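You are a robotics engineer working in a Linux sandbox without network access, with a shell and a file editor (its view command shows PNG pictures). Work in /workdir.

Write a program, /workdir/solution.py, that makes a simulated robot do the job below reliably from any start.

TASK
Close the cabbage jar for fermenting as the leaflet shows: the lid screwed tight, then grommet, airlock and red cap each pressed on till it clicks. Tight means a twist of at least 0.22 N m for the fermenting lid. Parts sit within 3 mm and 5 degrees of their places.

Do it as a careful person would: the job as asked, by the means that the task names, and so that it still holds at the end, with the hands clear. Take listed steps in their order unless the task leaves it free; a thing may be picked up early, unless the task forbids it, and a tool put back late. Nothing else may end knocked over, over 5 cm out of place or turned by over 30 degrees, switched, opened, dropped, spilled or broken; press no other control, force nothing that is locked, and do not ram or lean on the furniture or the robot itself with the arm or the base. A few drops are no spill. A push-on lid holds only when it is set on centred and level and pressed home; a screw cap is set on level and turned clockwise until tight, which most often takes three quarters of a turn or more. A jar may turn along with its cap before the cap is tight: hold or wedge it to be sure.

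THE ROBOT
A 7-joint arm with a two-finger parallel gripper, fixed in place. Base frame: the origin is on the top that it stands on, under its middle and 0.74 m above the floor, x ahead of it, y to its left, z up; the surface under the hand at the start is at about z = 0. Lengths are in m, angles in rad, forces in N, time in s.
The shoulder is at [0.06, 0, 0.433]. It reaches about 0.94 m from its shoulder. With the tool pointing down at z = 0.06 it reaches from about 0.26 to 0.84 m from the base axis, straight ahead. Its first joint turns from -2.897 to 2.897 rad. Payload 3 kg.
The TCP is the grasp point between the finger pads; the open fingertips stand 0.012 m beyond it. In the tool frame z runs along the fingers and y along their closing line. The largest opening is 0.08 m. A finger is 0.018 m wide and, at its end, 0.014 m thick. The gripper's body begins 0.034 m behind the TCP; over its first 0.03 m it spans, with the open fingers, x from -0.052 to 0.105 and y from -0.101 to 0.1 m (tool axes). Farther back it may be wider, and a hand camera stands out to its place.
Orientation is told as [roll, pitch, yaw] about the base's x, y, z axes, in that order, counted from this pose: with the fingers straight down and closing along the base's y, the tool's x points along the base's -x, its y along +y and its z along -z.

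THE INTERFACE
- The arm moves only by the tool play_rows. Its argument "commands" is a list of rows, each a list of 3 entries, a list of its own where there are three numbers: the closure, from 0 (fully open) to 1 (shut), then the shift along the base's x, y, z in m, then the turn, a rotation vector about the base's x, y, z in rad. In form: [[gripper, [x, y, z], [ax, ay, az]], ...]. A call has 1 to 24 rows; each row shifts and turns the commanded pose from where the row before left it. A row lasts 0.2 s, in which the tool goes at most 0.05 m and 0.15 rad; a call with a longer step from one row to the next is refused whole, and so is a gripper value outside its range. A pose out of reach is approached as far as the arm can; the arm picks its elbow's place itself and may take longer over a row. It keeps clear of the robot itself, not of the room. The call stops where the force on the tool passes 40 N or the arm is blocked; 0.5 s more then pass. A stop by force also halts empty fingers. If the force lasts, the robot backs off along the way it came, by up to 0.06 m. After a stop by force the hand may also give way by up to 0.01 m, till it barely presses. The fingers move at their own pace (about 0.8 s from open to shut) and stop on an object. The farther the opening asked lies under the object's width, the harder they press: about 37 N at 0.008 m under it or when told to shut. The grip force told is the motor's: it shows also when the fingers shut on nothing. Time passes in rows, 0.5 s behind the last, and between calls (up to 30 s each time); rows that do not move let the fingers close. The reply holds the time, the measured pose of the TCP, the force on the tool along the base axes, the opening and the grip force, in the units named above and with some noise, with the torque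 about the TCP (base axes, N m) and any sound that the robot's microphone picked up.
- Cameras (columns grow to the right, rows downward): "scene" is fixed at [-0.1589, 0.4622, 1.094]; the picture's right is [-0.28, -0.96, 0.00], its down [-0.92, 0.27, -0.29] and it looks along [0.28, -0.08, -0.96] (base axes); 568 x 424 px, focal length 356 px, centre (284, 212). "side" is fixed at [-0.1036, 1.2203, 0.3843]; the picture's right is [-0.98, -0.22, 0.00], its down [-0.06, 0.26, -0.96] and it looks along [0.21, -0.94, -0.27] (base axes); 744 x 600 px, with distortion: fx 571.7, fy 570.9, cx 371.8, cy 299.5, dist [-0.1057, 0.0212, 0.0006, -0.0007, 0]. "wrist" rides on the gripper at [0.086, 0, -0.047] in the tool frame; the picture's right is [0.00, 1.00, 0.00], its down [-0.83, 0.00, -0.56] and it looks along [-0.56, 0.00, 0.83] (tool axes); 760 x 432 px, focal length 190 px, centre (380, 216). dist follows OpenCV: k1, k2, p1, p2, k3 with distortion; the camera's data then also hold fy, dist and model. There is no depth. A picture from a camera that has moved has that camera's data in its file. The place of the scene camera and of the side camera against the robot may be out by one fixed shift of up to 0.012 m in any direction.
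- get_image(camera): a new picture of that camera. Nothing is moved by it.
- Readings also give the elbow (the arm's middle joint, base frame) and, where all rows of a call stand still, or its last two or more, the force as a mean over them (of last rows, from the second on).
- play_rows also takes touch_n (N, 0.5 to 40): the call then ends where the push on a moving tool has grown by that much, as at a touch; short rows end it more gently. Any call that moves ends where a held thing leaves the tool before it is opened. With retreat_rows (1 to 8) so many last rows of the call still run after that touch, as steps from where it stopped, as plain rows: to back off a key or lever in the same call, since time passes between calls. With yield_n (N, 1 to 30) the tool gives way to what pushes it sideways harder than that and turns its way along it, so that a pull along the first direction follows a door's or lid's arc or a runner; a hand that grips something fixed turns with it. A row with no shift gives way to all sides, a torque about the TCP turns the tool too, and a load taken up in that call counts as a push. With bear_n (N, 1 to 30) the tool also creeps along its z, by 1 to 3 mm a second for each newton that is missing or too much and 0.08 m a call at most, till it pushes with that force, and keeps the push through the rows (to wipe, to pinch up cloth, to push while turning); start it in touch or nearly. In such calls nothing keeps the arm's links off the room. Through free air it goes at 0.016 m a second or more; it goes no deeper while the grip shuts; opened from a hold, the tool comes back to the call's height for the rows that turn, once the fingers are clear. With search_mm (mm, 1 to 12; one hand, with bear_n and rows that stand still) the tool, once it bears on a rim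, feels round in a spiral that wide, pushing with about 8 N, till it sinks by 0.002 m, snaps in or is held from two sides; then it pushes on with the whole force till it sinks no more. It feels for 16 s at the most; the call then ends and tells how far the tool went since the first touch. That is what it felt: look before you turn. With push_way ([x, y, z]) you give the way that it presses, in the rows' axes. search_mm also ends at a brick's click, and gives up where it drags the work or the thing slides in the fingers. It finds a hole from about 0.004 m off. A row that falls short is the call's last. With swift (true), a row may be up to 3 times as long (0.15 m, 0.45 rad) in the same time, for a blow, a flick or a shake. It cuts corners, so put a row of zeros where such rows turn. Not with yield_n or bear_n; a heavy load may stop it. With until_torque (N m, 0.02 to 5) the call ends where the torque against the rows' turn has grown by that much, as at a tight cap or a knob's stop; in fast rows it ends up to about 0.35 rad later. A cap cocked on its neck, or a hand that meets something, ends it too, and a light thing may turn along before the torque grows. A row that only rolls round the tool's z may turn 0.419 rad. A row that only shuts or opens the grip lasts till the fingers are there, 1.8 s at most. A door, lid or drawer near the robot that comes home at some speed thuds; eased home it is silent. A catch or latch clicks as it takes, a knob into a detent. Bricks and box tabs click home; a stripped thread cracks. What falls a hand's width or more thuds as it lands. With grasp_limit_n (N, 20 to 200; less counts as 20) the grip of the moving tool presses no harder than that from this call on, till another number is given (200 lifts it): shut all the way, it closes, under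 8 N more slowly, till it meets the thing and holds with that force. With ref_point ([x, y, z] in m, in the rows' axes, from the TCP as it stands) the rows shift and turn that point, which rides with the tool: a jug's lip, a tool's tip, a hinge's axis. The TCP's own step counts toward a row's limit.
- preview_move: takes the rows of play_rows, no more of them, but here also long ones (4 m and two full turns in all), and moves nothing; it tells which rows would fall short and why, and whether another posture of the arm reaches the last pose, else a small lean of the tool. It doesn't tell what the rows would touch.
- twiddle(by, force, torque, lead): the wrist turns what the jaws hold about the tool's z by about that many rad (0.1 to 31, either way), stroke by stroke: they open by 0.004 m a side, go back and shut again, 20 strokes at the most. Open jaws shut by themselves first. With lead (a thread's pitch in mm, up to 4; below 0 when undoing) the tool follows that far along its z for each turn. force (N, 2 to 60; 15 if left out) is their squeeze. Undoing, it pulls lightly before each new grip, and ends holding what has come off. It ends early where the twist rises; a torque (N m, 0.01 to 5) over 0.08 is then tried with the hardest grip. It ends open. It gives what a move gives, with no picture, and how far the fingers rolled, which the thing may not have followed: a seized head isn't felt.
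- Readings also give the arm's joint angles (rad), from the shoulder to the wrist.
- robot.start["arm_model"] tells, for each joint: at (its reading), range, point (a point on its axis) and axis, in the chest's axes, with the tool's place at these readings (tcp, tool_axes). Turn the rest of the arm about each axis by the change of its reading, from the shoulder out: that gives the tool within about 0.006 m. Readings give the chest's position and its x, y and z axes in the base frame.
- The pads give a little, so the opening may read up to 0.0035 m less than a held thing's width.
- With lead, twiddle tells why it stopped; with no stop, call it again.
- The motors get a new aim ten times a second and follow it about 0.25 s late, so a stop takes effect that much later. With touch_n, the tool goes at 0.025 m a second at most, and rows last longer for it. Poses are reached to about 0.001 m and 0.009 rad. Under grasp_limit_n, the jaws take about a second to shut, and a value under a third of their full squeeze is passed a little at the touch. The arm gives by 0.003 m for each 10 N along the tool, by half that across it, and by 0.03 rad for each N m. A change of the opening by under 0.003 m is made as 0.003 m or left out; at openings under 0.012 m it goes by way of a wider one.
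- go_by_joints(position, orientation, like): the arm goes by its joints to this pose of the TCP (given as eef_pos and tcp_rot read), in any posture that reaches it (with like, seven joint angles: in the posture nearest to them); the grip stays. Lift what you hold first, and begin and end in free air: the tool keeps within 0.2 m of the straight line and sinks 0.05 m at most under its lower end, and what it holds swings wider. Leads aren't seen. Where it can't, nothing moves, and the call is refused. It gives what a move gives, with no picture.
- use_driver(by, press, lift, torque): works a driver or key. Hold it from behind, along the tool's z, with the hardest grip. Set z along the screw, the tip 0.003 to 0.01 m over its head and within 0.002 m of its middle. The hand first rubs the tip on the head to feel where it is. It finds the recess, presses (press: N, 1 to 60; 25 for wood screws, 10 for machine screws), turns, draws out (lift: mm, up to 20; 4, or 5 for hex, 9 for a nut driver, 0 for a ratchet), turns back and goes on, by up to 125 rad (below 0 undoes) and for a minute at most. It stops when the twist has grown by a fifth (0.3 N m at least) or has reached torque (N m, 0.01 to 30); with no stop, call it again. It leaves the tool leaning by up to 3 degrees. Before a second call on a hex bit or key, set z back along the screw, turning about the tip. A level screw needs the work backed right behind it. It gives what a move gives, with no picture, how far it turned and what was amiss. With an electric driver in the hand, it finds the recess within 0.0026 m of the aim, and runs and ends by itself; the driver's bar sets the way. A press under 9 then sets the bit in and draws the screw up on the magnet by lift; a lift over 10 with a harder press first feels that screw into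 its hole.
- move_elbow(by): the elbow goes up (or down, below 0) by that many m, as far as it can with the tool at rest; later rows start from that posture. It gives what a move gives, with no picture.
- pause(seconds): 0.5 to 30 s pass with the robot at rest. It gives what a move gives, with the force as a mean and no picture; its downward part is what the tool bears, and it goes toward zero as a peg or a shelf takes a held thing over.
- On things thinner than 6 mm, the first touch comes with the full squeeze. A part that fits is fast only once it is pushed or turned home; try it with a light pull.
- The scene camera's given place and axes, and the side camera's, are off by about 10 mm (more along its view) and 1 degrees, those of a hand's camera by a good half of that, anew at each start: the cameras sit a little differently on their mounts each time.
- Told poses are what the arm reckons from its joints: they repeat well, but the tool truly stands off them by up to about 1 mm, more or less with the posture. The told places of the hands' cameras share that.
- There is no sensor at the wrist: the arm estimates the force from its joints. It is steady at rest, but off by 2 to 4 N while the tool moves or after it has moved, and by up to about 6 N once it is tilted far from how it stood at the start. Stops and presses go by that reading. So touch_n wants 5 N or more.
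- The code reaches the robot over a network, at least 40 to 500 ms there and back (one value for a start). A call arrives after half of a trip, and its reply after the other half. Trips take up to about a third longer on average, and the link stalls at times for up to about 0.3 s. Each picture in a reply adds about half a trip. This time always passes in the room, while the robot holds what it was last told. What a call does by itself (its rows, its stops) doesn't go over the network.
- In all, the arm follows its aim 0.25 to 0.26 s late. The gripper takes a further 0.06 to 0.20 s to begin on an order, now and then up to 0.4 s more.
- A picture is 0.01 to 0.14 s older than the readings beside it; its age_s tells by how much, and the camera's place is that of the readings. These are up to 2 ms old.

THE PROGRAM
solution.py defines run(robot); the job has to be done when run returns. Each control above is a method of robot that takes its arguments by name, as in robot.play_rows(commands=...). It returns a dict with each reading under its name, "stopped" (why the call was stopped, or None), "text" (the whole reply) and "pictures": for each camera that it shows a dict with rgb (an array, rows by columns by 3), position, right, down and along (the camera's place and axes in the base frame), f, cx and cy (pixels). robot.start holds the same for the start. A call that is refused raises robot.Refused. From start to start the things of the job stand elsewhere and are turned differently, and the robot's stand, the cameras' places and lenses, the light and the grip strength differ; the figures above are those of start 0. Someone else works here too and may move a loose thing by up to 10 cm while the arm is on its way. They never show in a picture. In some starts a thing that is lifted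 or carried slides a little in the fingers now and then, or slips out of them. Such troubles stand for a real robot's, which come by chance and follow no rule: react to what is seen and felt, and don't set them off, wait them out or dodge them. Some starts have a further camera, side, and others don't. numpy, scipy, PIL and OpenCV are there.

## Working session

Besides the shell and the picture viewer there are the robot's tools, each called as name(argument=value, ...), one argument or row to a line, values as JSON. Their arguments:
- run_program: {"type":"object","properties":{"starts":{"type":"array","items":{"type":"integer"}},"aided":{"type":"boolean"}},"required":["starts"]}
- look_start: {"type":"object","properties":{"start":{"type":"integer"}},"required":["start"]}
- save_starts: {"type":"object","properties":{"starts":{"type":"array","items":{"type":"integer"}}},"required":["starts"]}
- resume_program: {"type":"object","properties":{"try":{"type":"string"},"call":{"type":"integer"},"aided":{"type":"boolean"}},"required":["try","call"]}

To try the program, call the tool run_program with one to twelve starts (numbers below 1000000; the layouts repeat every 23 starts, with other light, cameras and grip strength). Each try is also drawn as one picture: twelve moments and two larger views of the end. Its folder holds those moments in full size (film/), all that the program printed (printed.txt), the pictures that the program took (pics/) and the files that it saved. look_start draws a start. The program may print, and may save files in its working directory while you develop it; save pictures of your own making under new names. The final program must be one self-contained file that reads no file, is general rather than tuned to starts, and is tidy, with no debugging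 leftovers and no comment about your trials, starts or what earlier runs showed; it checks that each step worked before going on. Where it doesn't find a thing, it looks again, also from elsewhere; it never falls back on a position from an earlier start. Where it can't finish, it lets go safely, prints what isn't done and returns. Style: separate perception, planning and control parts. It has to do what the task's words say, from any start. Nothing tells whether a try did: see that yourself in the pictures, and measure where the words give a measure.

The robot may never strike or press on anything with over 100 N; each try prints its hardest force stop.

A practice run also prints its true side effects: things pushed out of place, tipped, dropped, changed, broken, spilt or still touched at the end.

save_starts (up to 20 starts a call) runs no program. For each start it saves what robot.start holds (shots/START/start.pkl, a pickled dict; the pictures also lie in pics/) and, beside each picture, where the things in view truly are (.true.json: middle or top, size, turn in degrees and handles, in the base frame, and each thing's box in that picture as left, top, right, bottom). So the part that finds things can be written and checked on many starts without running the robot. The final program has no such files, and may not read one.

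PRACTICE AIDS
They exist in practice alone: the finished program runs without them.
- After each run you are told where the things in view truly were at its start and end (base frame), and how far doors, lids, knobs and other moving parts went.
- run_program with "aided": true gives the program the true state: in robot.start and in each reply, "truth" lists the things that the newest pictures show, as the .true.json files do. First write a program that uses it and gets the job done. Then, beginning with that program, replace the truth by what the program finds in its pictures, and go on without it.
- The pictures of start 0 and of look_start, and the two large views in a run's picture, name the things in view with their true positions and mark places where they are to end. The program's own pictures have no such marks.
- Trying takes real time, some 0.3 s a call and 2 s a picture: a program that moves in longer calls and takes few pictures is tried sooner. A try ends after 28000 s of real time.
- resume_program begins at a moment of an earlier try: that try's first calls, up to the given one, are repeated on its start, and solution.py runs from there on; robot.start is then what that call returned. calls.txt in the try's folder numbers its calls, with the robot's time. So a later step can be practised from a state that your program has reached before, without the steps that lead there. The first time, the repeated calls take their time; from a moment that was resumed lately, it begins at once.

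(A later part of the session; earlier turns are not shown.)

```bash
cd /workdir && cat src/e_job*
```

```text
# =============================================================================
# The job
# =============================================================================

class Workplace:
    """The arm, its camera and what they have found on the table."""

    def __init__(self, robot):
        self.arm = Arm(robot)
        self.camera = Camera(robot.start["pictures"]["wrist"], self.arm.tool)
        self.things = {}
        self.planner = Planner(Kinematics(robot.start), self.things)
        self.known_table = []
        self.held = None

    @property
    def load(self):
        """The held part where it is now."""
        return Thing(self.held.name, self.arm.tool @ self.held.pose)

    def hold(self, thing):
        """Books a part as held where it is now."""
        self.held = Thing(thing.name, inverse(self.arm.tool) @ thing.pose)

    def present_hold(self):
        return Hold(inverse(self.held.pose), self.arm.opening)

    def release(self):
        """Books the held part as resting where it is now."""
        if self.held:
            self.things[self.held.name], self.held = self.load, None

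    def go(self, moves):
        """Travels to the entry of the best move that the arm agrees to, and returns that move."""
        for variant, index in enumerate((0, 1, 3, 7, 15, 31) if moves else ()):
            move = moves[index % len(moves)]
            if self.held is None:
                self.arm.open_to(move.opening)
            path = self.planner.route(self.arm.joints, move.entry_joints, self.arm.opening, self.held, variant % 3)
            if path and all(self._follow(posture) for posture in path):
                self.arm.settle(move.entry, within=0.001)
                return move
        raise Setback("the arm finds no way there")

    def _follow(self, posture):
        """Goes straight to a posture in hops of about a radian; one that is refused is made longer or shorter."""
        start, done = self.arm.joints, 0
        hops = np.ceil(np.abs(posture - start).max() - 0.003)
        while done < hops:
            for done in np.minimum(done + np.array([1, 1.35, 0.5, 1.7]), hops):
                joints = start + (posture - start) * done / hops
                if self.arm.swing(joints, self.planner.arm.forward(joints)[0]):
                    break
            else:
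                return False
        return True

    def look(self):
        return View(self.camera, self.arm.picture(), self.arm.opening)

    def look_from(self, stations):
        """A view from each station that the arm gets to."""
        views = []
        for moves in stations:
            with suppress(Setback):
                self.go(moves)
                views.append(self.look())
        if not views:
            raise Setback("the arm gets to no place to look from")
        return views

    def look_at(self, point, height, yaws):
        return self.look_from(plan_close_views(self.planner, point, height, yaws, 0.08))

    def around(self, *names):
        """What may hide the named things from the camera."""
        things = list(self.things.values()) + ([self.load] if self.held else [])
        return [thing for thing in things if thing.name not in names + ("wall",)]

    def survey(self):
        """Finds everything on the table, looking from further places until nothing is missing."""
        views = self.look_from(plan_panorama(self.planner, bearing_of(self.arm.tool[:3, 3]), 0.08))
        self.things.update(sketch_table(views))
        feet = [thing.foot for thing in self.things.values() if thing.name in TUBES]
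        bearing = bearing_of(np.mean(feet, axis=0)) if feet else 0.0
        for aside in (0, -0.6, 0.6):
            views += self.look_from(plan_overview(self.planner, bearing + aside, 0.08))
            if calibrate(views):
                found = read_table(views)
                self.things.clear()
                self.things.update(found)
                if found.keys() >= LOOKS.keys():
                    break
        if "jar" not in self.things or self.things["jar"].doubt:
            raise Setback("the jar is not found")
        self.known_table = [thing.foot for thing in self.things.values() if thing.name != "wall"]


class Job:
    """Puts the parts on the jar one by one, and retries a step that went wrong."""

    ATTEMPTS = 8

    def __init__(self, robot):
        self.place = Workplace(robot)
        self.arm, self.things, self.planner = self.place.arm, self.place.things, self.place.planner
        self.done = []
        self.pick = None    # the move with which the held part was taken
        self.rested = None  # the held part as it rested then
        self.taken = None   # the held part as it sat in the hand at first
        self.patience = 0   # how many more setbacks its hold is worth
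        self.rigour = 1.0   # how much of the usual agreement a picture must show
        self.pad_offsets = [0.0]  # where along the closing line hard parts were seen to be centred

    def assemble(self, name):
        """Brings one part to its place and makes it fast."""
        self.rigour = 1.0
        for attempt in range(self.ATTEMPTS):
            try:
                if attempt:
                    self.recover(name)
                if self.is_loose_under(name):
                    self.mend_under(name)
                if not self.is_in_place(name):
                    self.fetch(name)
                    self.set_on_jar(name)
                    self.inspect(name)
                self.make_fast(name)
                self.done.append(name)
                return
            except Setback as setback:
                print(f"{name}: {setback}")
        raise Setback(f"the {name} did not get to its place")

    def is_in_place(self, name):
        """Whether a part was last seen level and centred on the jar, and low enough."""
        thing = self.things.get(name)
        return bool(thing) and is_down(thing) and distance_aside(thing, place_on_jar(self.things, name, 0)) < 0.006

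    def unseen(self, complaint):
        """A setback by sight; dull pictures may be all that is wrong, so the next ones have to show less."""
        self.rigour *= 0.6
        return Setback(complaint)

    # --- taking a part ---

    def fetch(self, name):
        """Gets a part into the hand in a hold that suits the jar, by way of a free spot if need be."""
        fetched = False
        for _ in range(4):
            if self.place.held:
                return
            if name not in self.things:
                raise Setback("it is not in sight")
            grips, direct = plan_grips(self.planner, self.things[name], fetched)
            if not grips and stands_upright(self.things[name]):
                self.drag_nearer(name)
                continue
            self.patience = 1 if direct else 0
            self.take(name, grips)
            if self.place.held and not direct:
                self.set_down()
                self.find_again(name, self.things[name].middle)
                fetched = True
        if not self.place.held:
            raise Setback("no hold on it suits the jar")

    def drag_nearer(self, name):
        """Draws a part that the fingers cannot get round over the table with their tips."""
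        moves, way = plan_drag(self.planner, self.things[name])
        move = self.place.go(moves)
        if self.arm.feel_down(shifted(move.tool, -UP * 0.004)):
            self.arm.play([(0.004 * way, np.zeros(3))] * 15, bear_n=10, push_way=[0, 0, -1])
        self.arm.line(shifted(self.arm.tool, UP * 0.04 + 0.01 * way), step=0.005)
        self.find_again(name, self.things[name].middle + 0.05 * way)

    def take(self, name, grips):
        """Grips a part and lifts it, unless it is seen from close by to lie the other way round."""
        self.pick = move = self.place.go(grips)
        planned, seen = self.things[name], self.confirm_rest(name)
        if planned.axis @ seen.axis < 0:
            return
        self.reach_for(seen.pose @ inverse(planned.pose) @ move.tool @ pose([0, -np.median(self.pad_offsets), 0]))
        self.arm.grip(move.hold.width, HANDLING[name].squeeze)
        self.place.hold(squared_up(self.things.pop(name), self.arm.tool))
        self.rested, self.taken = self.place.load, self.place.held
        self.check_grip()
        if name in ("follower", "weight", "lid"):
            self.pad_offsets.append(self.place.held.foot[1])
        for goal in plan_lift(self.planner, self.arm.tool, self.arm.opening, self.place.held):
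            if self.arm.line(goal, step=0.005):
                raise Setback("it does not come up")

    def reach_for(self, goal):
        """Brings the open fingers to a grip; if they touch just short of it, they stay a little higher."""
        self.planner.bumps.append(goal)
        self.arm.settle(shifted(goal, self.pick.way_out), within=0.001)
        if not self.arm.line(goal, step=0.004, touch_n=8):
            self.arm.settle(goal)
        elif self.arm.is_at(goal, 0.0045, 0.1):
            self.arm.lift(0.003)
        else:
            raise Setback("the hand met something on its way down")
        self.planner.bumps.pop()

    def confirm_rest(self, name):
        """Measures anew where a part rests, which must be about where it was seen last."""
        view, rivals, others = self.place.look(), rivals_of(self.things[name]), self.place.around(name)
        if is_measurable(view, rivals[0], others):
            thing, confirmed = best_fit([view], rivals, freedom_at_rest(rivals[0]), others, 0.005)
            if confirmed < 0.3 * self.rigour or min(distance_aside(thing, rival) for rival in rivals) > 0.008:
                raise self.unseen("it is not where it was")
            self.things[name] = thing
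        return self.things[name]

    def check_grip(self):
        """Feels whether the fingers have shut on the part, and measures how they have shifted it where it rests."""
        view, load, others = self.view_load()
        if is_measurable(view, load, others) and not hides_its_distance(self.arm.tool, load):
            seen, confirmed = best_fit([view], [load], freedom_at_rest(load) / 3, others, 0.006)
            if confirmed > 0.3:
                self.rested = seen
                self.place.hold(seen)

    def check_hold(self):
        """Measures how the carried part sits between the fingers; returns the view."""
        view, load, others = self.view_load()
        if is_measurable(view, load, others):
            tool = self.arm.tool
            seen, confirmed = best_fit([view], [load], freedom_in_hand(tool, load), others, 0.006)
            if confirmed < 0.5:
                starts = [load, replace(load, pose=tool @ self.taken.pose)] + rivals_in_hand(tool, load)
                seen, confirmed = best_fit([view], starts, freedom_in_hand(tool, load), others, 0.006)
            if confirmed < 0.25 * self.rigour:
                raise self.unseen("it is not seen between the fingers")
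            self.place.hold(seen)
        return view

    def view_load(self):
        """A view of the held part, that part as it should look, and what may hide it."""
        view, load = self.place.look(), self.place.load
        if not self.arm.grips(HANDLING[load.name].width):
            raise Setback("it is not in the hand")
        return view, as_gripped(load, self.arm.tool, self.arm.opening), self.place.around(load.name)

    def set_down(self):
        """Sets the held part down as it rested before: on a free spot, or else where it came from."""
        hold = self.place.present_hold()
        move = self.place.go(plan_set_down(self.planner, self.rested, hold, self.place.known_table) or [self.pick])
        with suppress(Setback):
            self.check_hold()
        slid = move.tool @ (inverse(hold.tool) - self.place.held.pose)
        self.arm.feel_down(shifted(move.tool, UP * (slid[2, 3] - 0.002)))
        self.let_go(move.rise)

    def let_go(self, rise):
        self.place.release()
        self.arm.open_to(self.arm.opening + NARROW_SPARE)
        self.arm.lift(rise)

    # --- putting it on the jar ---

    def set_on_jar(self, name):
        """Carries the held part over its place, aims it by sight, lowers it and lets go."""
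        for _ in range(3):
            move = self.place.go(plan_settings(self.planner, name, {self.place.present_hold(): 0.0}))
            self.sight(name)
            if tilt_of(self.place.load.pose) < 0.07:
                break
        self.arm.settle(self.aim(name, HANDLING[name].let_go + move.rise), within=0.001)
        if self.arm.line(self.aim(name, hover_height(name)), step=0.003, touch_n=7):
            raise Setback("it met something above the jar")
        self.sight(name)
        if HANDLING[name].fall:
            self.lower_over_rim(name)
        else:
            self.lower_to_rest(name)
        self.let_go(move.rise)

    def lower_to_rest(self, name):
        """Lowers the held part by touch; if it meets a rim, a light push and then a search guide it in."""
        level = HANDLING[name].rest
        self.arm.settle(self.aim(name, hover_height(name)))
        if not self.arm.feel_down(self.aim(name, level - 0.006)):
            raise Setback("it found nothing to rest on")
        for search in ({}, {"search_mm": 4}):
            if self.place.load.foot[2] > level + 0.004:
                self.arm.hold(5, bear_n=7, push_way=[0, 0, -1], **search)
        if self.place.load.foot[2] > level + 0.004:
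            raise Setback("it caught on an edge")

    def lower_over_rim(self, name):
        """Lowers the held part to where it is let go; if it meets a rim, it tries again a little to one side."""
        level = HANDLING[name].let_go
        for aside in [np.zeros(3), *circle(0.0015, 0, 6)]:
            self.arm.settle(shifted(self.aim(name, hover_height(name)), aside))
            touched = self.arm.feel_down(shifted(self.aim(name, level), aside))
            if not touched or self.place.load.foot[2] < level + 0.002:
                return
            self.arm.lift(0.005)
        raise Setback("it caught on an edge")

    def sight(self, name):
        """Measures the held part and the jar under it in one picture."""
        if not self.confirm_stack([self.check_hold()], name, 0.2 * self.rigour):
            raise self.unseen("the jar is not where it was")

    def confirm_stack(self, views, name, least):
        """Measures anew where the jar stands, by the topmost things on it that fit tightly; tells if it is there."""
        stack = stacked_before(name)
        marks = ["airlock"] if "airlock" in stack else [mark for mark in ("lid", "grommet") if mark in stack] or ["jar"]
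        fitted, confirmed = fit(views, [self.things[mark] for mark in marks], SLIDING / 4,
                                self.place.around(*marks), 0.003, jointly=True)
        shift = fitted[0].foot - self.things[marks[0]].foot
        if np.fmax.reduce(confirmed) < least or np.linalg.norm(shift) > 0.006:
            return False
        self.shift_stack(name, shift)
        return True

    def shift_stack(self, name, shift):
        """Books the jar and all that is on it before the named part as shifted over the table."""
        for below in stacked_before(name):
            self.things[below] = Thing(below, shifted(self.things[below].pose, shift * (1, 1, 0)))

    def aim(self, name, height):
        """The tool pose, next to the present one, that has the held part upright over its place."""
        load = self.place.load
        levelled = turn_onto(load.axis, UP) if tilt_of(load.pose) > 0.025 else np.eye(3)
        target = pose(place_on_jar(self.things, name, height).foot, levelled @ load.pose[:3, :3])
        return target @ inverse(self.place.held.pose)

    def inspect(self, name):
        """Checks that a part that was let go has come to rest in its place."""
        self.find_on_jar(self.look_at_jar(name), name)
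        if not self.is_in_place(name):
            raise Setback("it does not sit right")

    def look_at_jar(self, name):
        height = max(HANDLING[name].rest + length_of(name), 0.15) + 0.06
        return self.place.look_at(self.things["jar"].foot, height, (-60, 60))

    def find_on_jar(self, views, name):
        """Finds a part about its place on the jar; a lid that is down hides the jar, and so tells where that is."""
        self.things.pop(name, None)
        thing = find_near(views, place_on_jar(self.things, name, HANDLING[name].rest), self.place.around(name))
        if thing:
            self.things[name] = right_way_round(views, thing) if name in HOLLOW and not is_down(thing) else thing
            if name == "lid" and is_down(thing):
                self.shift_stack(name, thing.foot - self.things["jar"].foot)

    # --- making it fast ---

    def make_fast(self, name):
        """Screws, presses or nudges a part that rests on the jar into its final place."""
        if name == "lid":
            self.screw_lid()
        self.things[name] = place_on_jar(self.things, name, SEAT[name])
        self.press_home(name)
        if name == "bell":
            self.centre_bell()

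    def screw_lid(self):
        """Turns the lid until the twist rises, tries it once more, and feels whether it has gone all the way down."""
        handling = HANDLING["lid"]
        move = self.place.go(plan_over(self.planner, self.things["lid"], handling.tips, handling.width + SPARE))
        rises = 0
        for turns in range(6):
            if not self.arm.feel_down(shifted(self.arm.tool, UP * (move.tool[2, 3] - 0.014 - self.arm.tool[2, 3]))):
                raise Setback("the fingers do not find it")
            foot = self.arm.tool[2, 3] - FINGERTIP - TUBES["lid"][0][3]
            self.arm.lift(0.003)
            if rises == 2 or turns == 5:
                break
            rises += self.arm.twist(np.pi if rises else 2 * np.pi)
        if not rises:
            raise Setback("it does not get tight")
        if foot > SEAT["lid"] + 0.004:
            self.arm.twist(-2 * np.pi)
            raise Setback("it has stopped too high")
        self.arm.lift(0.03)

    def press_home(self, name):
        """Presses on the topmost push fit until each one so far has clicked in and none has come out again."""
        fits = [part for part in stacked_before(name) + [name] if part in PRESSED]
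        for attempt in range(4):
            if self.arm.catches >= len(fits):
                return
            if self.is_loose_under(name):
                raise Setback("a catch under it has come out")
            top = self.things[fits[-1]]
            if attempt:
                self.reseat(top)
            move = self.place.go(plan_over(self.planner, top, length_of(top.name), PRESSED[top.name]))
            self.arm.settle(shifted(move.tool, UP * 0.012))
            touched = self.arm.feel_down(shifted(move.tool, -UP * 0.004))
            if self.arm.tool[2, 3] > move.tool[2, 3] + 0.006:
                raise Setback("it stands too high")
            if touched and self.arm.catches < len(fits) and not self.is_loose_under(name):
                self.arm.press(30)
            self.arm.lift(0.03)
        if self.arm.catches < len(fits):
            raise Setback("it did not click")

    def reseat(self, thing):
        """Lifts a part a little and sets it back, so that a catch that has come out can take again."""
        handling = HANDLING[thing.name]
        move = self.place.go(plan_over(self.planner, thing, handling.tips + 0.002, handling.width + NARROW_SPARE))
        if self.arm.line(move.tool, step=0.003, touch_n=7):
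            raise Setback("the hand met something on its way down")
        self.arm.grip(handling.width, handling.squeeze)
        self.arm.line(shifted(self.arm.tool, UP * 0.005), step=0.001)
        self.arm.feel_down(shifted(move.tool, UP * 0.001))
        self.let_go(move.rise)

    def centre_bell(self):
        """Draws a bell that has landed to one side back to the middle with a fingertip, which also levels it."""
        opening, bell_top = 0.03, UP * length_of("bell")
        for tolerance in (0.0016, 0.0018, 0.002, 0.0023, 0.0026):
            self.place.go(plan_view_down(self.planner, self.things["bell"].foot + bell_top,
                                         self.place.camera.mount[:3, 3], opening))
            view = self.place.look()
            if not self.confirm_stack([view], "cap", 0.2 * self.rigour):
                raise self.unseen("the jar is not where it was")
            top = self.things["bell"].foot + bell_top
            aside = bell_aside(view, top)
            if np.linalg.norm(aside) < tolerance:
                return
            move = self.place.go(plan_fingertip(self.planner, top + aside / 2, opening))
            if self.arm.feel_down(shifted(move.tool, -UP * 0.003)) and self.arm.is_at(move.tool, 0.005, 0.1):
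                self.arm.line(shifted(self.arm.tool, -UP * 0.0008))
                self.arm.line(shifted(self.arm.tool, -aside), step=0.0005)
            self.arm.lift(move.rise)
        print("bell: it may still hang a little to one side")

    def is_loose_under(self, name):
        """Whether the last part is due while a catch under it is out; once that part is on, no other one takes."""
        return name == ORDER[-1] and self.arm.catches < len(PRESSED) - 1

    def mend_under(self, name):
        """Clears a part away from the jar, and presses home what has come loose there."""
        part = self.things.get(name)
        if part and distance_aside(part, self.things["jar"]) < radius_of("jar"):
            self.take(name, plan_grips(self.planner, part, fetched=True)[0])
        if self.place.held:
            self.set_down()
            self.find_again(name, self.things[name].middle)
        self.make_fast(stacked_before(name)[-1])

    # --- after a setback ---

    def recover(self, name):
        """Draws the hand back and finds the jar and the part anew; a part that troubles twice is taken anew."""
        self.draw_back()
        self.patience -= 1
        if self.place.held and self.patience < 0:
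            self.set_down()
        near = self.things[name].middle if name in self.things else self.arm.tool[:3, 3]
        at_jar = np.linalg.norm((near - self.things["jar"].foot)[:2]) < 0.09
        views = self.look_at_jar(name)
        if not self.confirm_stack(views, name, 0.3) and not self.find_jar_again(name, views):
            self.rigour = 1.0
        if not self.place.held:
            self.things.pop(name, None)
            if at_jar:
                self.find_on_jar(views, name)
            if name not in self.things:
                self.find_again(name, near)

    def draw_back(self):
        """Frees an empty hand, or keeps hold of a part, and rises."""
        if self.place.held and not self.arm.grips(HANDLING[self.place.held.name].width):
            self.place.release()
        if not self.place.held:
            self.arm.open_to(self.arm.opening + NARROW_SPARE)
        self.arm.lift(np.clip(0.36 - self.arm.tool[2, 3], 0, 0.05))

    def find_jar_again(self, name, views):
        """Looks for a moved jar by the plainest thing on it, if need be from higher up; tells if it is found."""
        stack = stacked_before(name) + [name] * (self.place.held is None)
        foot, others = self.things["jar"].foot, self.place.around(*stack)
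        for yaws in ((), (-100, -30, 30, 100)):
            views = self.place.look_at(foot, 0.36, yaws) if yaws else views
            for mark in [mark for mark in ("lid", "gasket", "weight", "jar") if mark in stack]:
                stance = [pose(UP * SEAT.get(mark, 0))], SLIDING_AND_SINKING
                found = find(views, mark, Grid(foot, 0.2, 0.003), others, [stance])
                if found:
                    self.shift_stack(name, found.foot - foot)
                    return True
        return False

    def find_again(self, name, near):
        """Looks for a part from above and then from close by, first around a point and then wherever it may be."""
        self.things.pop(name, None)
        for spot in self.likely_spots(name, near):
            with suppress(Setback):
                views = self.place.look_at(spot, max(spot[2] + 0.1, 0.22), (-80, 0, 80))
                rough = find_fallen(views, name, Grid(spot, 0.17, 0.002), self.things.values())
                if rough:
                    self.things[name] = rough
                    self.look_closer(rough)
            if name in self.things:
                return

    def look_closer(self, rough):
        """Measures a part from close by, and finds out which way round a cap or bell is."""
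        name = rough.name
        stations = plan_close_views(self.planner, rough.middle, rough.middle[2] + radius_of(name) + 0.05,
                                    (-80, 0, 80), 0.08)
        if name in HOLLOW and abs(rough.axis[2]) < 0.7:
            stations.append(plan_end_view(self.planner, rough, 0.08))
        views = self.place.look_from(stations)
        grid = Grid(rough.middle, length_of(name) + radius_of(name) + 0.02, 0.001)
        thing = find_fallen(views, name, grid, self.things.values()) or rough
        self.things[name] = right_way_round(views, thing) if name in HOLLOW else thing

    def likely_spots(self, name, near):
        yield near
        views = self.place.look_from(plan_panorama(self.planner, bearing_of(near), 0.08))
        for thing, _ in locate(views, name, stances_of(name)[-1 if name == "gasket" else 0][0], WHOLE_TABLE,
                               self.place.around(), 3):
            yield thing.middle

    def withdraw(self):
        """Leaves the hand empty and clear of everything."""
        with suppress(Setback):
            self.draw_back()
            if self.place.held:
                self.set_down()
        with suppress(Setback):
            if self.place.held:
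                self.arm.feel_down(shifted(self.arm.tool, -UP * self.arm.tool[2, 3]))
                self.let_go(PICK_RISE)
            self.place.go(plan_view(self.planner, bearing_of(self.arm.tool[:3, 3]), 0.4, 0.38, 0, 0, 0.08))


def run(robot):
    job = Job(robot)
    try:
        job.place.survey()
        for name in ORDER:
            job.assemble(name)
        print("The jar is closed.")
    except Setback as setback:
        print(f"Stopped: {setback}. Not done: {', '.join(name for name in ORDER if name not in job.done)}.")
    job.withdraw()
```

run_program(
  starts=[248,249,250,251,252,253,254,255,256,257,258,259],
  aided=true,
)

```text
start 248: the program ran to its end; ended at 770 s after 448 calls; force stops 0; side effects: none; picture: runs/092_start248/film.png
truly, at the start (base frame, m): cabbage jar middle [0.353, -0.09, 0.075], turned 144.0 degrees; cabbage follower middle [0.565, 0.129, 0.023], turned -103.0 degrees; stoneware weight middle [0.473, 0.311, 0.014], turned -81.0 degrees; jar gasket middle [0.691, -0.084, 0.018], turned -166.0 degrees; airlock bell middle [0.028, -0.218, 0.018], turned -110.0 degrees; fermenting lid middle [0.281, -0.303, 0.019], turned 110.0 degrees; lid grommet middle [0.459, -0.227, 0.009], turned 1.0 degrees; airlock body middle [0.326, 0.128, 0.018], turned 148.0 degrees; airlock cap middle [0.067, -0.322, 0.006], turned -3.0 degrees; gasket rest middle [0.691, -0.084, 0.008], turned -166.0 degrees
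truly, at the end (base frame, m): cabbage jar middle [0.353, -0.09, 0.075], turned 144.0 degrees; cabbage follower middle [0.353, -0.09, 0.115], turned -134.0 degrees; stoneware weight middle [0.353, -0.09, 0.111], turned -142.0 degrees; jar gasket middle [0.353, -0.09, 0.132], turned 81.0 degrees; fermenting lid middle [0.353, -0.09, 0.153], turned -41.0 degrees; lid grommet middle [0.353, -0.09, 0.171], turned 0.0 degrees; airlock body middle [0.353, -0.09, 0.201], turned -14.0 degrees; airlock cap middle [0.353, -0.09, 0.239], turned 67.0 degrees; airlock block middle [0.177, -0.191, 0.012], turned -135.0 degrees
23.2 [ 0.3538 -0.0906  0.2522]
inspect cap t 726.2 [ 0.3538 -0.0905  0.2793]
  pic 60 fit cap 1 conf 0.81 moved [ 0.2 -0.1 -1.3] err [-0.4  0.1 -1.3] tilt 1/0 w 0.0799
press_home cap t 742.9 [ 0.3523 -0.0898  0.3051]
   HEARD snap t 756.8 [0.3526, -0.0896, 0.2569] [-0.1, 0.8, 0.1]
   stop t 756.8 [0.3526, -0.0896, 0.2569] [-0.1, 0.8, 0.1] stopped in row 7: the force on the tool changed by as much as was aske
The jar is closed.
withdraw t 758.9 [ 0.3525 -0.0899  0.2867]
FINAL follower 0.0/0 weight 0.0/0 gasket 0.0/0 lid 0.0/0 grommet 0.0/0 airlock 0.0/0 bell 1.4/0 cap 0.0/0
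pics 61 calls 381
                                                                                                                                                                                                                                                                                                                                                                                                                                                                                                                                                                                                                                                                                                                                                                                                                                                                                                                                                                                                                                                                                                                                                                                                                                                                                                                                                                                                                                                                                                                                                                                                                                                                                                                                                                                                                                                                                                                                                                            .

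start 249: the program ran to its end; ended at 981 s after 471 calls; force stops 0; side effects: none; picture: runs/092_start249/film.png
truly, at the start (base frame, m): cabbage jar middle [0.315, 0.313, 0.075], turned -93.0 degrees; cabbage follower middle [0.116, 0.279, 0.023], turned 26.0 degrees; stoneware weight middle [0.186, 0.509, 0.014], turned 169.0 degrees; jar gasket middle [0.359, 0.58, 0.018], turned -70.0 degrees; airlock bell middle [0.479, -0.129, 0.018], turned -89.0 degrees; fermenting lid middle [0.504, 0.355, 0.019], turned 87.0 degrees; lid grommet middle [0.484, -0.029, 0.009], turned -43.0 degrees; airlock body middle [0.327, 0.143, 0.018], turned 9.0 degrees; airlock cap middle [0.46, -0.062, 0.006], turned 99.0 degrees; sauerkraut leaflet middle [0.671, 0.039, 0.133], turned -89.0 degrees
truly, at the end (base frame, m): cabbage jar middle [0.315, 0.313, 0.075], turned -96.0 degrees; cabbage follower middle [0.315, 0.312, 0.115], turned -17.0 degrees; stoneware weight middle [0.315, 0.313, 0.111], turned -123.0 degrees; jar gasket middle [0.315, 0.312, 0.132], turned 119.0 degrees; airlock bell middle [0.315, 0.312, 0.208], turned -39.0 degrees; fermenting lid middle [0.315, 0.313, 0.153], turned -36.0 degrees; lid grommet middle [0.315, 0.313, 0.171], turned -63.0 degrees; airlock body middle [0.315, 0.313, 0.201], turned 158.0 degrees; airlock cap middle [0.315, 0.313, 0.239], turned 69.0 degrees; airlock block middle [0.232, 0.088, 0.012], turned -110.0 degrees
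-0.1]
let_go t 935.2 [0.3146 0.3134 0.2504]
inspect cap t 939.1 [0.3149 0.3133 0.2775]
  pic 69 fit cap 1 conf 0.82 moved [ 0.5 -1.1  0.4] err [ 0.9 -0.7  0.4] tilt 3/0 w 0.0799
press_home cap t 954.1 [0.316  0.3134 0.3049]
   HEARD snap t 967.8 [0.3158, 0.314, 0.257] [-0.3, -1.6, 1.2]
   stop t 967.8 [0.3158, 0.314, 0.257] [-0.3, -1.6, 1.2] stopped in row 8: the force on the tool changed by as much as was aske
The jar is closed.
withdraw t 970.3 [0.3152 0.3142 0.2874]
FINAL follower 1.0/0 weight 0.0/0 gasket 1.0/0 lid 0.0/0 grommet 0.0/0 airlock 0.0/0 bell 1.0/0 cap 0.0/0
pics 70 calls 401
                                                                                                                                                                                                                                                                                                                                                                                                                                                                                                                                                                                                                                                                                                                                                                                                                                                                                                                                                                                                                                                                                                                                                                                                                                                                                                                                                                                                                                                                                                                                                                                                                                                                                                                                                                                                                                                                          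                                                                                                  .

start 250: the program ran to its end; ended at 828 s after 539 calls; force stops 0; side effects: none; picture: runs/092_start250/film.png
truly, at the start (base frame, m): cabbage jar middle [0.384, 0.086, 0.075], turned -84.0 degrees; cabbage follower middle [0.232, 0.268, 0.023], turned -147.0 degrees; stoneware weight middle [0.238, 0.512, 0.014], turned -165.0 degrees; jar gasket middle [0.444, 0.363, 0.018], turned -51.0 degrees; airlock bell middle [0.249, -0.266, 0.018], turned -43.0 degrees; fermenting lid middle [0.402, -0.11, 0.019], turned -124.0 degrees; lid grommet middle [0.36, -0.256, 0.009], turned -103.0 degrees; airlock body middle [0.244, 0.103, 0.018], turned -162.0 degrees; airlock cap middle [0.395, -0.325, 0.006], turned 140.0 degrees; gasket rest middle [0.444, 0.363, 0.008], turned -51.0 degrees
truly, at the end (base frame, m): cabbage jar middle [0.384, 0.085, 0.075], turned -87.0 degrees; cabbage follower middle [0.384, 0.085, 0.115], turned 170.0 degrees; stoneware weight middle [0.383, 0.084, 0.111], turned 132.0 degrees; jar gasket middle [0.383, 0.084, 0.132], turned -33.0 degrees; airlock bell middle [0.384, 0.085, 0.208], turned 25.0 degrees; fermenting lid middle [0.384, 0.085, 0.153], turned 93.0 degrees; lid grommet middle [0.384, 0.085, 0.171], turned -60.0 degrees; airlock body middle [0.384, 0.085, 0.201], turned 21.0 degrees; airlock cap middle [0.384, 0.085, 0.239], turned -169.0 degrees; airlock block middle [0.26, -0.11, 0.012], turned -90.0 degrees
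]
let_go t 782.0 [0.3846 0.0848 0.2512]
inspect cap t 784.7 [0.3841 0.0848 0.2782]
  pic 70 fit cap 1 conf 0.85 moved [ 0.5  0.1 -0.2] err [-0.5 -0.7 -0.2] tilt 0/0 w 0.0800
press_home cap t 799.9 [0.3831 0.0843 0.3051]
   HEARD snap t 813.4 [0.3832, 0.0849, 0.2568] [-1.4, 0.8, -0.1]
   stop t 813.4 [0.3832, 0.0849, 0.2568] [-1.4, 0.8, -0.1] stopped in row 7: the force on the tool changed by as much as was aske
The jar is closed.
withdraw t 815.2 [0.3831 0.0851 0.2865]
FINAL follower 0.0/0 weight 1.4/0 gasket 1.4/0 lid 0.0/0 grommet 0.0/0 airlock 0.0/0 bell 0.0/0 cap 0.0/0
pics 71 calls 460
                                                                                                                                                                                                                                                                                                                                                                                                                                                                                                                                                                                                                                                                                                                                                                                                                                                                                                                                                                                                                                                                                                                                                                                                                                                                                                                                                                                                                                                                                                                                                                                                                                                                                                                                                                                                                                                                          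                                                                                                  .

start 251: the program ran to its end; ended at 778 s after 442 calls; force stops 0; side effects: none; picture: runs/092_start251/film.png
truly, at the start (base frame, m): cabbage jar middle [0.12, 0.424, 0.075], turned 45.0 degrees; cabbage follower middle [0.34, 0.545, 0.023], turned 152.0 degrees; stoneware weight middle [0.107, 0.779, 0.014], turned -63.0 degrees; jar gasket middle [0.338, 0.778, 0.018], turned -74.0 degrees; airlock bell middle [0.369, 0.012, 0.018], turned -138.0 degrees; fermenting lid middle [0.37, 0.26, 0.019], turned -90.0 degrees; lid grommet middle [0.268, 0.109, 0.009], turned -78.0 degrees; airlock body middle [0.278, 0.399, 0.018], turned 73.0 degrees; airlock cap middle [0.343, 0.128, 0.006], turned 89.0 degrees; sauerkraut leaflet middle [0.596, 0.109, 0.133], turned -84.0 degrees; airlock block middle [0.21, 0.24, 0.012], turned -90.0 degrees
truly, at the end (base frame, m): cabbage jar middle [0.12, 0.423, 0.075], turned 43.0 degrees; cabbage follower middle [0.12, 0.423, 0.115], turned 180.0 degrees; stoneware weight middle [0.12, 0.425, 0.111], turned 106.0 degrees; jar gasket middle [0.121, 0.424, 0.132], turned 56.0 degrees; airlock bell middle [0.12, 0.425, 0.208], turned -58.0 degrees; fermenting lid middle [0.12, 0.423, 0.153], turned 158.0 degrees; lid grommet middle [0.12, 0.423, 0.171], turned -33.0 degrees; airlock body middle [0.12, 0.423, 0.201], turned 82.0 degrees; airlock cap middle [0.12, 0.424, 0.239], turned 79.0 degrees; airlock block middle [0.21, 0.24, 0.012], turned -90.0 degrees
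2 -0.6]
let_go t 735.5 [0.1197 0.4227 0.25  ]
inspect cap t 738.6 [0.1194 0.4228 0.2776]
  pic 60 fit cap 1 conf 0.88 moved [ 0.5  0.6 -0.4] err [ 0.6 -1.  -0.4] tilt 1/0 w 0.0799
press_home cap t 755.8 [0.1202 0.4223 0.3053]
   HEARD snap t 764.7 [0.12, 0.4225, 0.2569] [0.3, -0.7, 3.1]
   stop t 764.7 [0.12, 0.4225, 0.2569] [0.3, -0.7, 3.1] stopped in row 8: the force on the tool changed by as much as was aske
The jar is closed.
withdraw t 766.8 [0.1199 0.4223 0.2866]
FINAL follower 0.0/0 weight 2.0/0 gasket 1.4/0 lid 0.0/0 grommet 0.0/0 airlock 0.0/0 bell 2.0/0 cap 1.0/0
pics 61 calls 379
                                                                                                                                                                                                                                                                                                                                                                                                                                                                                                                                                                                                                                                                                                                                                                                                                                                                                                                                                                                                                                                                                                                                                                                                                                                                                                                                                                                                                                                                                                                                                                                                                                                                                                                                                                                                                                                                          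                                                                                                  .

start 252: the program ran to its end; ended at 864 s after 500 calls; force stops 0; side effects: none; picture: runs/092_start252/film.png
truly, at the start (base frame, m): cabbage jar middle [0.318, 0.411, 0.075], turned 141.0 degrees; cabbage follower middle [0.17, 0.616, 0.023], turned 3.0 degrees; stoneware weight middle [0.126, 0.786, 0.014], turned 39.0 degrees; jar gasket middle [0.331, 0.691, 0.018], turned -93.0 degrees; airlock bell middle [0.184, 0.395, 0.018], turned 24.0 degrees; fermenting lid middle [0.289, 0.176, 0.019], turned -6.0 degrees; lid grommet middle [0.289, -0.029, 0.009], turned -55.0 degrees; airlock body middle [0.08, 0.394, 0.018], turned -138.0 degrees; airlock cap middle [0.313, 0.042, 0.006], turned 154.0 degrees; sauerkraut leaflet middle [0.563, 0.142, 0.133], turned -90.0 degrees
truly, at the end (base frame, m): cabbage jar middle [0.318, 0.411, 0.075], turned 140.0 degrees; cabbage follower middle [0.318, 0.412, 0.115], turned 2.0 degrees; stoneware weight middle [0.318, 0.412, 0.111], turned -171.0 degrees; jar gasket middle [0.317, 0.411, 0.132], turned -69.0 degrees; airlock bell middle [0.318, 0.412, 0.208], turned -74.0 degrees; fermenting lid middle [0.318, 0.411, 0.153], turned 8.0 degrees; lid grommet middle [0.318, 0.411, 0.171], turned 24.0 degrees; airlock body middle [0.318, 0.411, 0.201], turned 33.0 degrees; airlock cap middle [0.318, 0.411, 0.239], turned -156.0 degrees; airlock block middle [0.16, 0.19, 0.012], turned -90.0 degrees
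.7]
let_go t 823.3 [0.319  0.4153 0.2535]
inspect cap t 826.4 [0.3185 0.416  0.2814]
  pic 65 fit cap 1 conf 0.85 moved [-0.3 -2.5 -0.5] err [ 0.5  0.2 -0.5] tilt 1/0 w 0.0799
press_home cap t 836.5 [0.3187 0.4141 0.305 ]
   HEARD snap t 852.1 [0.3192, 0.4142, 0.2563] [1.2, -0.7, 1.2]
   stop t 852.1 [0.3192, 0.4142, 0.2563] [1.2, -0.7, 1.2] stopped in row 10: the force on the tool changed by as much as was ask
The jar is closed.
withdraw t 854.2 [0.3189 0.414  0.2863]
FINAL follower 1.0/0 weight 1.0/0 gasket 1.0/0 lid 0.0/0 grommet 0.0/0 airlock 0.0/0 bell 1.0/0 cap 0.0/0
pics 66 calls 434
                                                                                                                                                                                                                                                                                                                                                                                                                                                                                                                                                                                                                                                                                                                                                                                                                                                                                                                                                                                                                                                                                                                                                                                                                                                                                                                                                                                                                                                                                                                                                                                                                                                                                                                                                                                                                                                                          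                                                                                                  .

start 253: the program ran to its end; ended at 854 s after 516 calls; force stops 0; side effects: none; picture: runs/092_start253/film.png
truly, at the start (base frame, m): cabbage jar middle [0.301, 0.401, 0.075], turned 179.0 degrees; cabbage follower middle [0.205, 0.611, 0.023], turned 84.0 degrees; stoneware weight middle [-0.009, 0.607, 0.014], turned -89.0 degrees; jar gasket middle [0.4, 0.599, 0.018], turned -111.0 degrees; airlock bell middle [0.295, -0.019, 0.018], turned 96.0 degrees; fermenting lid middle [0.376, 0.231, 0.019], turned -98.0 degrees; lid grommet middle [0.155, 0.397, 0.009], turned -143.0 degrees; airlock body middle [0.192, -0.027, 0.018], turned 5.0 degrees; airlock cap middle [0.155, 0.293, 0.006], turned -43.0 degrees; sauerkraut leaflet middle [0.585, 0.156, 0.133], turned -87.0 degrees; airlock block middle [0.21, 0.14, 0.012], turned -90.0 degrees
truly, at the end (base frame, m): cabbage jar middle [0.301, 0.401, 0.075], turned 177.0 degrees; cabbage follower middle [0.3, 0.401, 0.115], turned -168.0 degrees; stoneware weight middle [0.301, 0.401, 0.111], turned 29.0 degrees; jar gasket middle [0.3, 0.402, 0.132], turned 40.0 degrees; airlock bell middle [0.301, 0.401, 0.208], turned 157.0 degrees; fermenting lid middle [0.301, 0.401, 0.153], turned 121.0 degrees; lid grommet middle [0.301, 0.401, 0.171], turned -167.0 degrees; airlock body middle [0.301, 0.401, 0.201], turned 54.0 degrees; airlock cap middle [0.301, 0.401, 0.239], turned -60.0 degrees; airlock block middle [0.21, 0.14, 0.012], turned -90.0 degrees
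]
let_go t 805.3 [0.3006 0.4025 0.2511]
inspect cap t 808.3 [0.3009 0.4025 0.2788]
  pic 69 fit cap 1 conf 0.83 moved [ 0.2  0.3 -0.7] err [-0.3  0.5 -0.7] tilt 1/0 w 0.0801
press_home cap t 826.0 [0.3007 0.4009 0.3049]
   HEARD snap t 839.5 [0.3008, 0.4023, 0.2567] [-1.4, -0.9, 2.0]
   stop t 839.5 [0.3008, 0.4023, 0.2567] [-1.4, -0.9, 2.0] stopped in row 8: the force on the tool changed by as much as was aske
The jar is closed.
withdraw t 841.4 [0.3004 0.4019 0.2867]
FINAL follower 1.0/0 weight 0.0/0 gasket 1.4/0 lid 0.0/0 grommet 0.0/0 airlock 0.0/0 bell 0.0/0 cap 0.0/0
pics 70 calls 446
                                                                                                                                                                                                                                                                                                                                                                                                                                                                                                                                                                                                                                                                                                                                                                                                                                                                                                                                                                                                                                                                                                                                                                                                                                                                                                                                                                                                                                                                                                                                                                                                                                                                                                                                                                                                                                                                          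                                                                                                  .

start 254: the program ran to its end; ended at 845 s after 501 calls; force stops 0; side effects: none; picture: runs/092_start254/film.png
truly, at the start (base frame, m): cabbage jar middle [0.384, 0.254, 0.075], turned 30.0 degrees; cabbage follower middle [0.68, 0.282, 0.023], turned -153.0 degrees; stoneware weight middle [0.711, 0.521, 0.014], turned -83.0 degrees; jar gasket middle [0.768, 0.095, 0.018], turned -128.0 degrees; airlock bell middle [0.329, -0.219, 0.018], turned -61.0 degrees; fermenting lid middle [0.497, -0.05, 0.019], turned -173.0 degrees; lid grommet middle [0.3, -0.158, 0.009], turned 38.0 degrees; airlock body middle [0.575, 0.158, 0.018], turned -15.0 degrees; airlock cap middle [0.427, -0.173, 0.006], turned -139.0 degrees; sauerkraut leaflet middle [0.516, -0.338, 0.133], turned -137.0 degrees; airlock block middle [0.318, 0.021, 0.012], turned -135.0 degrees
truly, at the end (base frame, m): cabbage jar middle [0.382, 0.253, 0.075], turned 26.0 degrees; cabbage follower middle [0.383, 0.253, 0.115], turned -58.0 degrees; stoneware weight middle [0.382, 0.253, 0.111], turned 160.0 degrees; jar gasket middle [0.382, 0.253, 0.132], turned -145.0 degrees; airlock bell middle [0.382, 0.253, 0.208], turned -111.0 degrees; fermenting lid middle [0.382, 0.253, 0.153], turned -8.0 degrees; lid grommet middle [0.382, 0.253, 0.171], turned 108.0 degrees; airlock body middle [0.382, 0.253, 0.201], turned 61.0 degrees; airlock cap middle [0.382, 0.254, 0.239], turned -119.0 degrees; airlock block middle [0.318, 0.021, 0.012], turned -135.0 degrees
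]
  pic 69 fit cap 1 conf 0.54 moved [-2.2  0.1 -0.6] err [-1.3 -0.4 -0.6] tilt 1/0 w 0.0800
  pic 69 fit cap 9 conf 0.58 moved [1.4 0.5 1.8] err [0.1 0.1 1.2] tilt 5/0 w 0.0800
press_home cap t 821.7 [0.3826 0.2532 0.3045]
   HEARD snap t 833.4 [0.3831, 0.2537, 0.2571] [0.6, 1.7, 3.6]
   stop t 833.4 [0.3831, 0.2537, 0.2571] [0.6, 1.7, 3.6] stopped in row 7: the force on the tool changed by as much as was aske
The jar is closed.
withdraw t 835.5 [0.3829 0.2535 0.287 ]
FINAL follower 1.0/0 weight 0.0/0 gasket 0.0/0 lid 0.0/0 grommet 0.0/0 airlock 0.0/0 bell 0.0/0 cap 1.0/0
pics 70 calls 431
                                                                                                                                                                                                                                                                                                                                                                                                                                                                                                                                                                                                                                                                                                                                                                                                                                                                                                                                                                                                                                                                                                                                                                                                                                                                                                                                                                                                                                                                                                                                                                                                                                                                                                                                                                                                                                                                          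                                                                                                  .

start 255: the program ran to its end; ended at 987 s after 578 calls; force stops 0; side effects: none; picture: runs/092_start255/film.png
truly, at the start (base frame, m): cabbage jar middle [0.416, -0.09, 0.075], turned 156.0 degrees; cabbage follower middle [0.578, 0.126, 0.023], turned 92.0 degrees; stoneware weight middle [0.196, 0.075, 0.014], turned -142.0 degrees; jar gasket middle [0.34, 0.185, 0.018], turned -61.0 degrees; airlock bell middle [0.699, -0.471, 0.018], turned 60.0 degrees; fermenting lid middle [0.714, -0.143, 0.019], turned -30.0 degrees; lid grommet middle [0.67, -0.371, 0.009], turned 143.0 degrees; airlock body middle [0.829, -0.305, 0.018], turned -45.0 degrees; airlock cap middle [0.621, -0.052, 0.006], turned -153.0 degrees; airlock block middle [0.615, -0.247, 0.012], turned -45.0 degrees
truly, at the end (base frame, m): cabbage jar middle [0.416, -0.089, 0.075], turned 154.0 degrees; cabbage follower middle [0.416, -0.089, 0.115], turned -161.0 degrees; stoneware weight middle [0.416, -0.089, 0.111], turned -41.0 degrees; jar gasket middle [0.416, -0.088, 0.132], turned -163.0 degrees; airlock bell middle [0.699, -0.471, 0.018], turned 60.0 degrees; fermenting lid middle [0.416, -0.089, 0.153], turned 28.0 degrees; lid grommet middle [0.416, -0.089, 0.171], turned 43.0 degrees; airlock body middle [0.893, -0.283, 0.018], turned 81.0 degrees; airlock cap middle [0.621, -0.052, 0.006], turned -153.0 degrees
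-0.2 -0.3 -0.4] tilt 0/0
find_again airlock t 939.4 [ 0.4162 -0.0893  0.301 ]
  pic 104 fallen airlock (array([ 0.912, -0.285,  0.018]), 'err [18.8 -2.4 -0.2] tilt 90/90')
  pic 107 fallen airlock (array([ 0.894, -0.282,  0.019]), 'err [0.6 0.6 1. ] tilt 91/90')
take airlock t 973.6 [ 0.6678 -0.2095  0.0856]
airlock: the arm finds no way there
Stopped: the airlock did not get to its place. Not done: airlock, bell, cap.
withdraw t 973.6 [ 0.6678 -0.2095  0.0856]
FINAL follower 0.0/0 weight 0.0/0 gasket 1.0/0 lid 0.0/0 grommet 0.0/0 airlock 514.9/90 bell 475.4/0 cap 208.3/0
pics 108 calls 470
                                                                                                                                                                                                                                                                                                                                                                                                                                                                                                                                                                                                                                                                                                                                                                                                                                                                                                                                                                                                                                                                                                                                                                                                                                                                                                                                                                                                                                                                                                                                                                                                                                                                                                                                                                                                                                                                          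                                                                                                  .

start 256: the program ran to its end; ended at 898 s after 562 calls; force stops 0; side effects: none; picture: runs/092_start256/film.png
truly, at the start (base frame, m): cabbage jar middle [0.681, 0.118, 0.075], turned -72.0 degrees; cabbage follower middle [0.537, 0.405, 0.023], turned 116.0 degrees; stoneware weight middle [0.715, 0.531, 0.014], turned 38.0 degrees; jar gasket middle [0.774, 0.381, 0.018], turned -140.0 degrees; airlock bell middle [0.459, 0.191, 0.018], turned -114.0 degrees; fermenting lid middle [0.49, 0.021, 0.019], turned -134.0 degrees; lid grommet middle [0.446, 0.319, 0.009], turned -89.0 degrees; airlock body middle [0.195, 0.122, 0.018], turned -79.0 degrees; airlock cap middle [0.358, -0.115, 0.006], turned 122.0 degrees; airlock block middle [0.318, 0.092, 0.012], turned -135.0 degrees; gasket rest middle [0.774, 0.381, 0.008], turned -140.0 degrees
truly, at the end (base frame, m): cabbage jar middle [0.681, 0.118, 0.075], turned -74.0 degrees; cabbage follower middle [0.681, 0.118, 0.115], turned -17.0 degrees; stoneware weight middle [0.681, 0.117, 0.111], turned 75.0 degrees; jar gasket middle [0.681, 0.118, 0.132], turned -11.0 degrees; airlock bell middle [0.68, 0.118, 0.208], turned 135.0 degrees; fermenting lid middle [0.681, 0.118, 0.153], turned 113.0 degrees; lid grommet middle [0.681, 0.118, 0.171], turned -41.0 degrees; airlock body middle [0.681, 0.118, 0.201], turned 137.0 degrees; airlock cap middle [0.681, 0.118, 0.239], turned -58.0 degrees; airlock block middle [0.318, 0.092, 0.012], turned -135.0 degrees
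.3]
let_go t 862.8 [0.6803 0.1179 0.251 ]
inspect cap t 865.7 [0.6804 0.1175 0.2793]
  pic 78 fit cap 1 conf 0.88 moved [-0.1 -0.  -0.9] err [-0.1  0.6 -0.9] tilt 2/0 w 0.0800
press_home cap t 875.3 [0.6808 0.1185 0.3046]
   HEARD snap t 886.4 [0.6817, 0.1187, 0.2567] [-1.8, 1.0, 3.6]
   stop t 886.4 [0.6817, 0.1187, 0.2567] [-1.8, 1.0, 3.6] stopped in row 9: the force on the tool changed by as much as was aske
The jar is closed.
withdraw t 888.2 [0.6811 0.119  0.2862]
FINAL follower 0.0/0 weight 1.0/0 gasket 0.0/0 lid 0.0/0 grommet 0.0/0 airlock 0.0/0 bell 1.0/0 cap 0.0/0
pics 79 calls 483
                                                                                                                                                                                                                                                                                                                                                                                                                                                                                                                                                                                                                                                                                                                                                                                                                                                                                                                                                                                                                                                                                                                                                                                                                                                                                                                                                                                                                                                                                                                                                                                                                                                                                                                                                                                                                                                                          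                                                                                                  .

start 257: the program ran to its end; ended at 929 s after 578 calls; force stops 0; side effects: none; picture: runs/092_start257/film.png
truly, at the start (base frame, m): cabbage jar middle [0.424, 0.144, 0.075], turned 98.0 degrees; cabbage follower middle [0.197, 0.18, 0.023], turned -114.0 degrees; stoneware weight middle [0.251, 0.387, 0.014], turned -7.0 degrees; jar gasket middle [0.473, 0.382, 0.018], turned -70.0 degrees; airlock bell middle [0.223, -0.321, 0.018], turned 30.0 degrees; fermenting lid middle [0.407, -0.058, 0.019], turned 52.0 degrees; lid grommet middle [0.368, -0.192, 0.009], turned -51.0 degrees; airlock body middle [0.21, 0.044, 0.018], turned -62.0 degrees; airlock cap middle [0.286, -0.247, 0.006], turned 24.0 degrees; sauerkraut leaflet middle [0.644, -0.053, 0.133], turned -89.0 degrees; airlock block middle [0.26, -0.11, 0.012], turned -90.0 degrees
truly, at the end (base frame, m): cabbage jar middle [0.424, 0.144, 0.075], turned 95.0 degrees; cabbage follower middle [0.424, 0.144, 0.115], turned -91.0 degrees; stoneware weight middle [0.424, 0.144, 0.111], turned -40.0 degrees; jar gasket middle [0.424, 0.144, 0.132], turned -1.0 degrees; airlock bell middle [0.424, 0.145, 0.208], turned -118.0 degrees; fermenting lid middle [0.424, 0.144, 0.153], turned 9.0 degrees; lid grommet middle [0.424, 0.144, 0.171], turned 31.0 degrees; airlock body middle [0.424, 0.144, 0.201], turned 66.0 degrees; airlock cap middle [0.424, 0.144, 0.238], turned 115.0 degrees; sauerkraut leaflet middle [0.644, -0.053, 0.133], turned -89.0 degrees
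0.4245, 0.1467, 0.2487] [-0.3, 0.7, -0.3]
inspect cap t 887.7 [0.4244 0.1466 0.2763]
  pic 79 fit cap 1 conf 0.67 moved [ 0.6  0.2 -1. ] err [-0.   2.7 -0. ] tilt 3/0 w 0.0800
press_home cap t 900.7 [0.4232 0.1467 0.305 ]
   HEARD snap t 916.5 [0.4237, 0.1462, 0.2564] [0.4, -0.7, 0.2]
   stop t 916.5 [0.4237, 0.1462, 0.2564] [0.4, -0.7, 0.2] stopped in row 8: the force on the tool changed by as much as was aske
The jar is closed.
withdraw t 918.3 [0.4238 0.1459 0.2863]
FINAL follower 0.0/0 weight 0.0/0 gasket 0.0/0 lid 0.0/0 grommet 0.0/0 airlock 0.0/0 bell 1.0/0 cap 0.0/0
pics 80 calls 498
                                                                                                                                                                                                                                                                                                                                                                                                                                                                                                                                                                                                                                                                                                                                                                                                                                                                                                                                                                                                                                                                                                                                                                                                                                                                                                                                                                                                                                                                                                                                                                                                                                                                                                                                                                                                                                                                          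                                                                                                  .

start 258: the program ran to its end; ended at 818 s after 532 calls; force stops 0; side effects: none; picture: runs/092_start258/film.png
truly, at the start (base frame, m): cabbage jar middle [0.62, 0.17, 0.075], turned -168.0 degrees; cabbage follower middle [0.471, 0.341, 0.023], turned -49.0 degrees; stoneware weight middle [0.665, 0.456, 0.014], turned -7.0 degrees; jar gasket middle [0.795, 0.324, 0.018], turned -152.0 degrees; airlock bell middle [0.391, 0.084, 0.018], turned 77.0 degrees; fermenting lid middle [0.502, 0.015, 0.019], turned -132.0 degrees; lid grommet middle [0.342, -0.048, 0.009], turned 130.0 degrees; airlock body middle [0.218, 0.046, 0.018], turned -24.0 degrees; airlock cap middle [0.424, -0.163, 0.006], turned -123.0 degrees; sauerkraut leaflet middle [0.572, -0.256, 0.133], turned -145.0 degrees
truly, at the end (base frame, m): cabbage jar middle [0.619, 0.17, 0.075], turned -171.0 degrees; cabbage follower middle [0.619, 0.169, 0.115], turned -71.0 degrees; stoneware weight middle [0.619, 0.17, 0.111], turned 132.0 degrees; jar gasket middle [0.619, 0.17, 0.132], turned -1.0 degrees; airlock bell middle [0.62, 0.17, 0.208], turned 118.0 degrees; fermenting lid middle [0.619, 0.17, 0.153], turned -58.0 degrees; lid grommet middle [0.619, 0.17, 0.171], turned 161.0 degrees; airlock body middle [0.619, 0.17, 0.201], turned -45.0 degrees; airlock cap middle [0.619, 0.17, 0.239], turned 43.0 degrees; airlock block middle [0.277, 0.163, 0.012], turned -120.0 degrees
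-0.9]
let_go t 779.8 [0.6192 0.1698 0.2498]
inspect cap t 782.7 [0.619  0.1696 0.2777]
  pic 69 fit cap 1 conf 0.86 moved [-0.   0.5 -1.8] err [ 0.2  0.1 -1.8] tilt 2/0 w 0.0799
press_home cap t 794.2 [0.619  0.1697 0.305 ]
   HEARD snap t 806.1 [0.6198, 0.1698, 0.2567] [0.0, 0.0, 1.0]
   stop t 806.1 [0.6198, 0.1698, 0.2567] [0.0, 0.0, 1.0] stopped in row 8: the force on the tool changed by as much as was aske
The jar is closed.
withdraw t 808.0 [0.6195 0.1696 0.2867]
FINAL follower 1.0/0 weight 0.0/0 gasket 0.0/0 lid 0.0/0 grommet 0.0/0 airlock 0.0/0 bell 1.0/0 cap 0.0/0
pics 70 calls 462
                                                                                                                                                                                                                                                                                                                                                                                                                                                                                                                                                                                                                                                                                                                                                                                                                                                                                                                                                                                                                                                                                                                                                                                                                                                                                                                                                                                                                                                                                                                                                                                                                                                                                                                                                                                                                                                                          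                                                                                                  .

start 259: the program ran to its end; ended at 1163 s after 684 calls; force stops 0; side effects: none; picture: runs/092_start259/film.png
truly, at the start (base frame, m): cabbage jar middle [0.43, 0.543, 0.075], turned 108.0 degrees; cabbage follower middle [0.166, 0.58, 0.023], turned 160.0 degrees; stoneware weight middle [0.192, 0.804, 0.014], turned -120.0 degrees; jar gasket middle [0.369, 0.743, 0.018], turned -90.0 degrees; airlock bell middle [0.26, 0.136, 0.018], turned -154.0 degrees; fermenting lid middle [0.392, 0.268, 0.019], turned 101.0 degrees; lid grommet middle [0.276, 0.564, 0.009], turned -154.0 degrees; airlock body middle [0.206, 0.411, 0.018], turned 28.0 degrees; airlock cap middle [0.45, 0.084, 0.006], turned -38.0 degrees; sauerkraut leaflet middle [0.614, 0.205, 0.133], turned -93.0 degrees
truly, at the end (base frame, m): cabbage jar middle [0.43, 0.542, 0.075], turned 108.0 degrees; cabbage follower middle [0.43, 0.542, 0.115], turned 129.0 degrees; stoneware weight middle [0.43, 0.543, 0.111], turned 40.0 degrees; jar gasket middle [0.43, 0.543, 0.132], turned 40.0 degrees; airlock bell middle [0.431, 0.542, 0.208], turned -159.0 degrees; fermenting lid middle [0.43, 0.542, 0.153], turned 55.0 degrees; lid grommet middle [0.43, 0.542, 0.171], turned -104.0 degrees; airlock body middle [0.43, 0.542, 0.201], turned 146.0 degrees; airlock cap middle [0.43, 0.542, 0.238], turned -124.0 degrees; airlock block middle [0.26, 0.29, 0.012], turned -90.0 degrees
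5425 0.2767]
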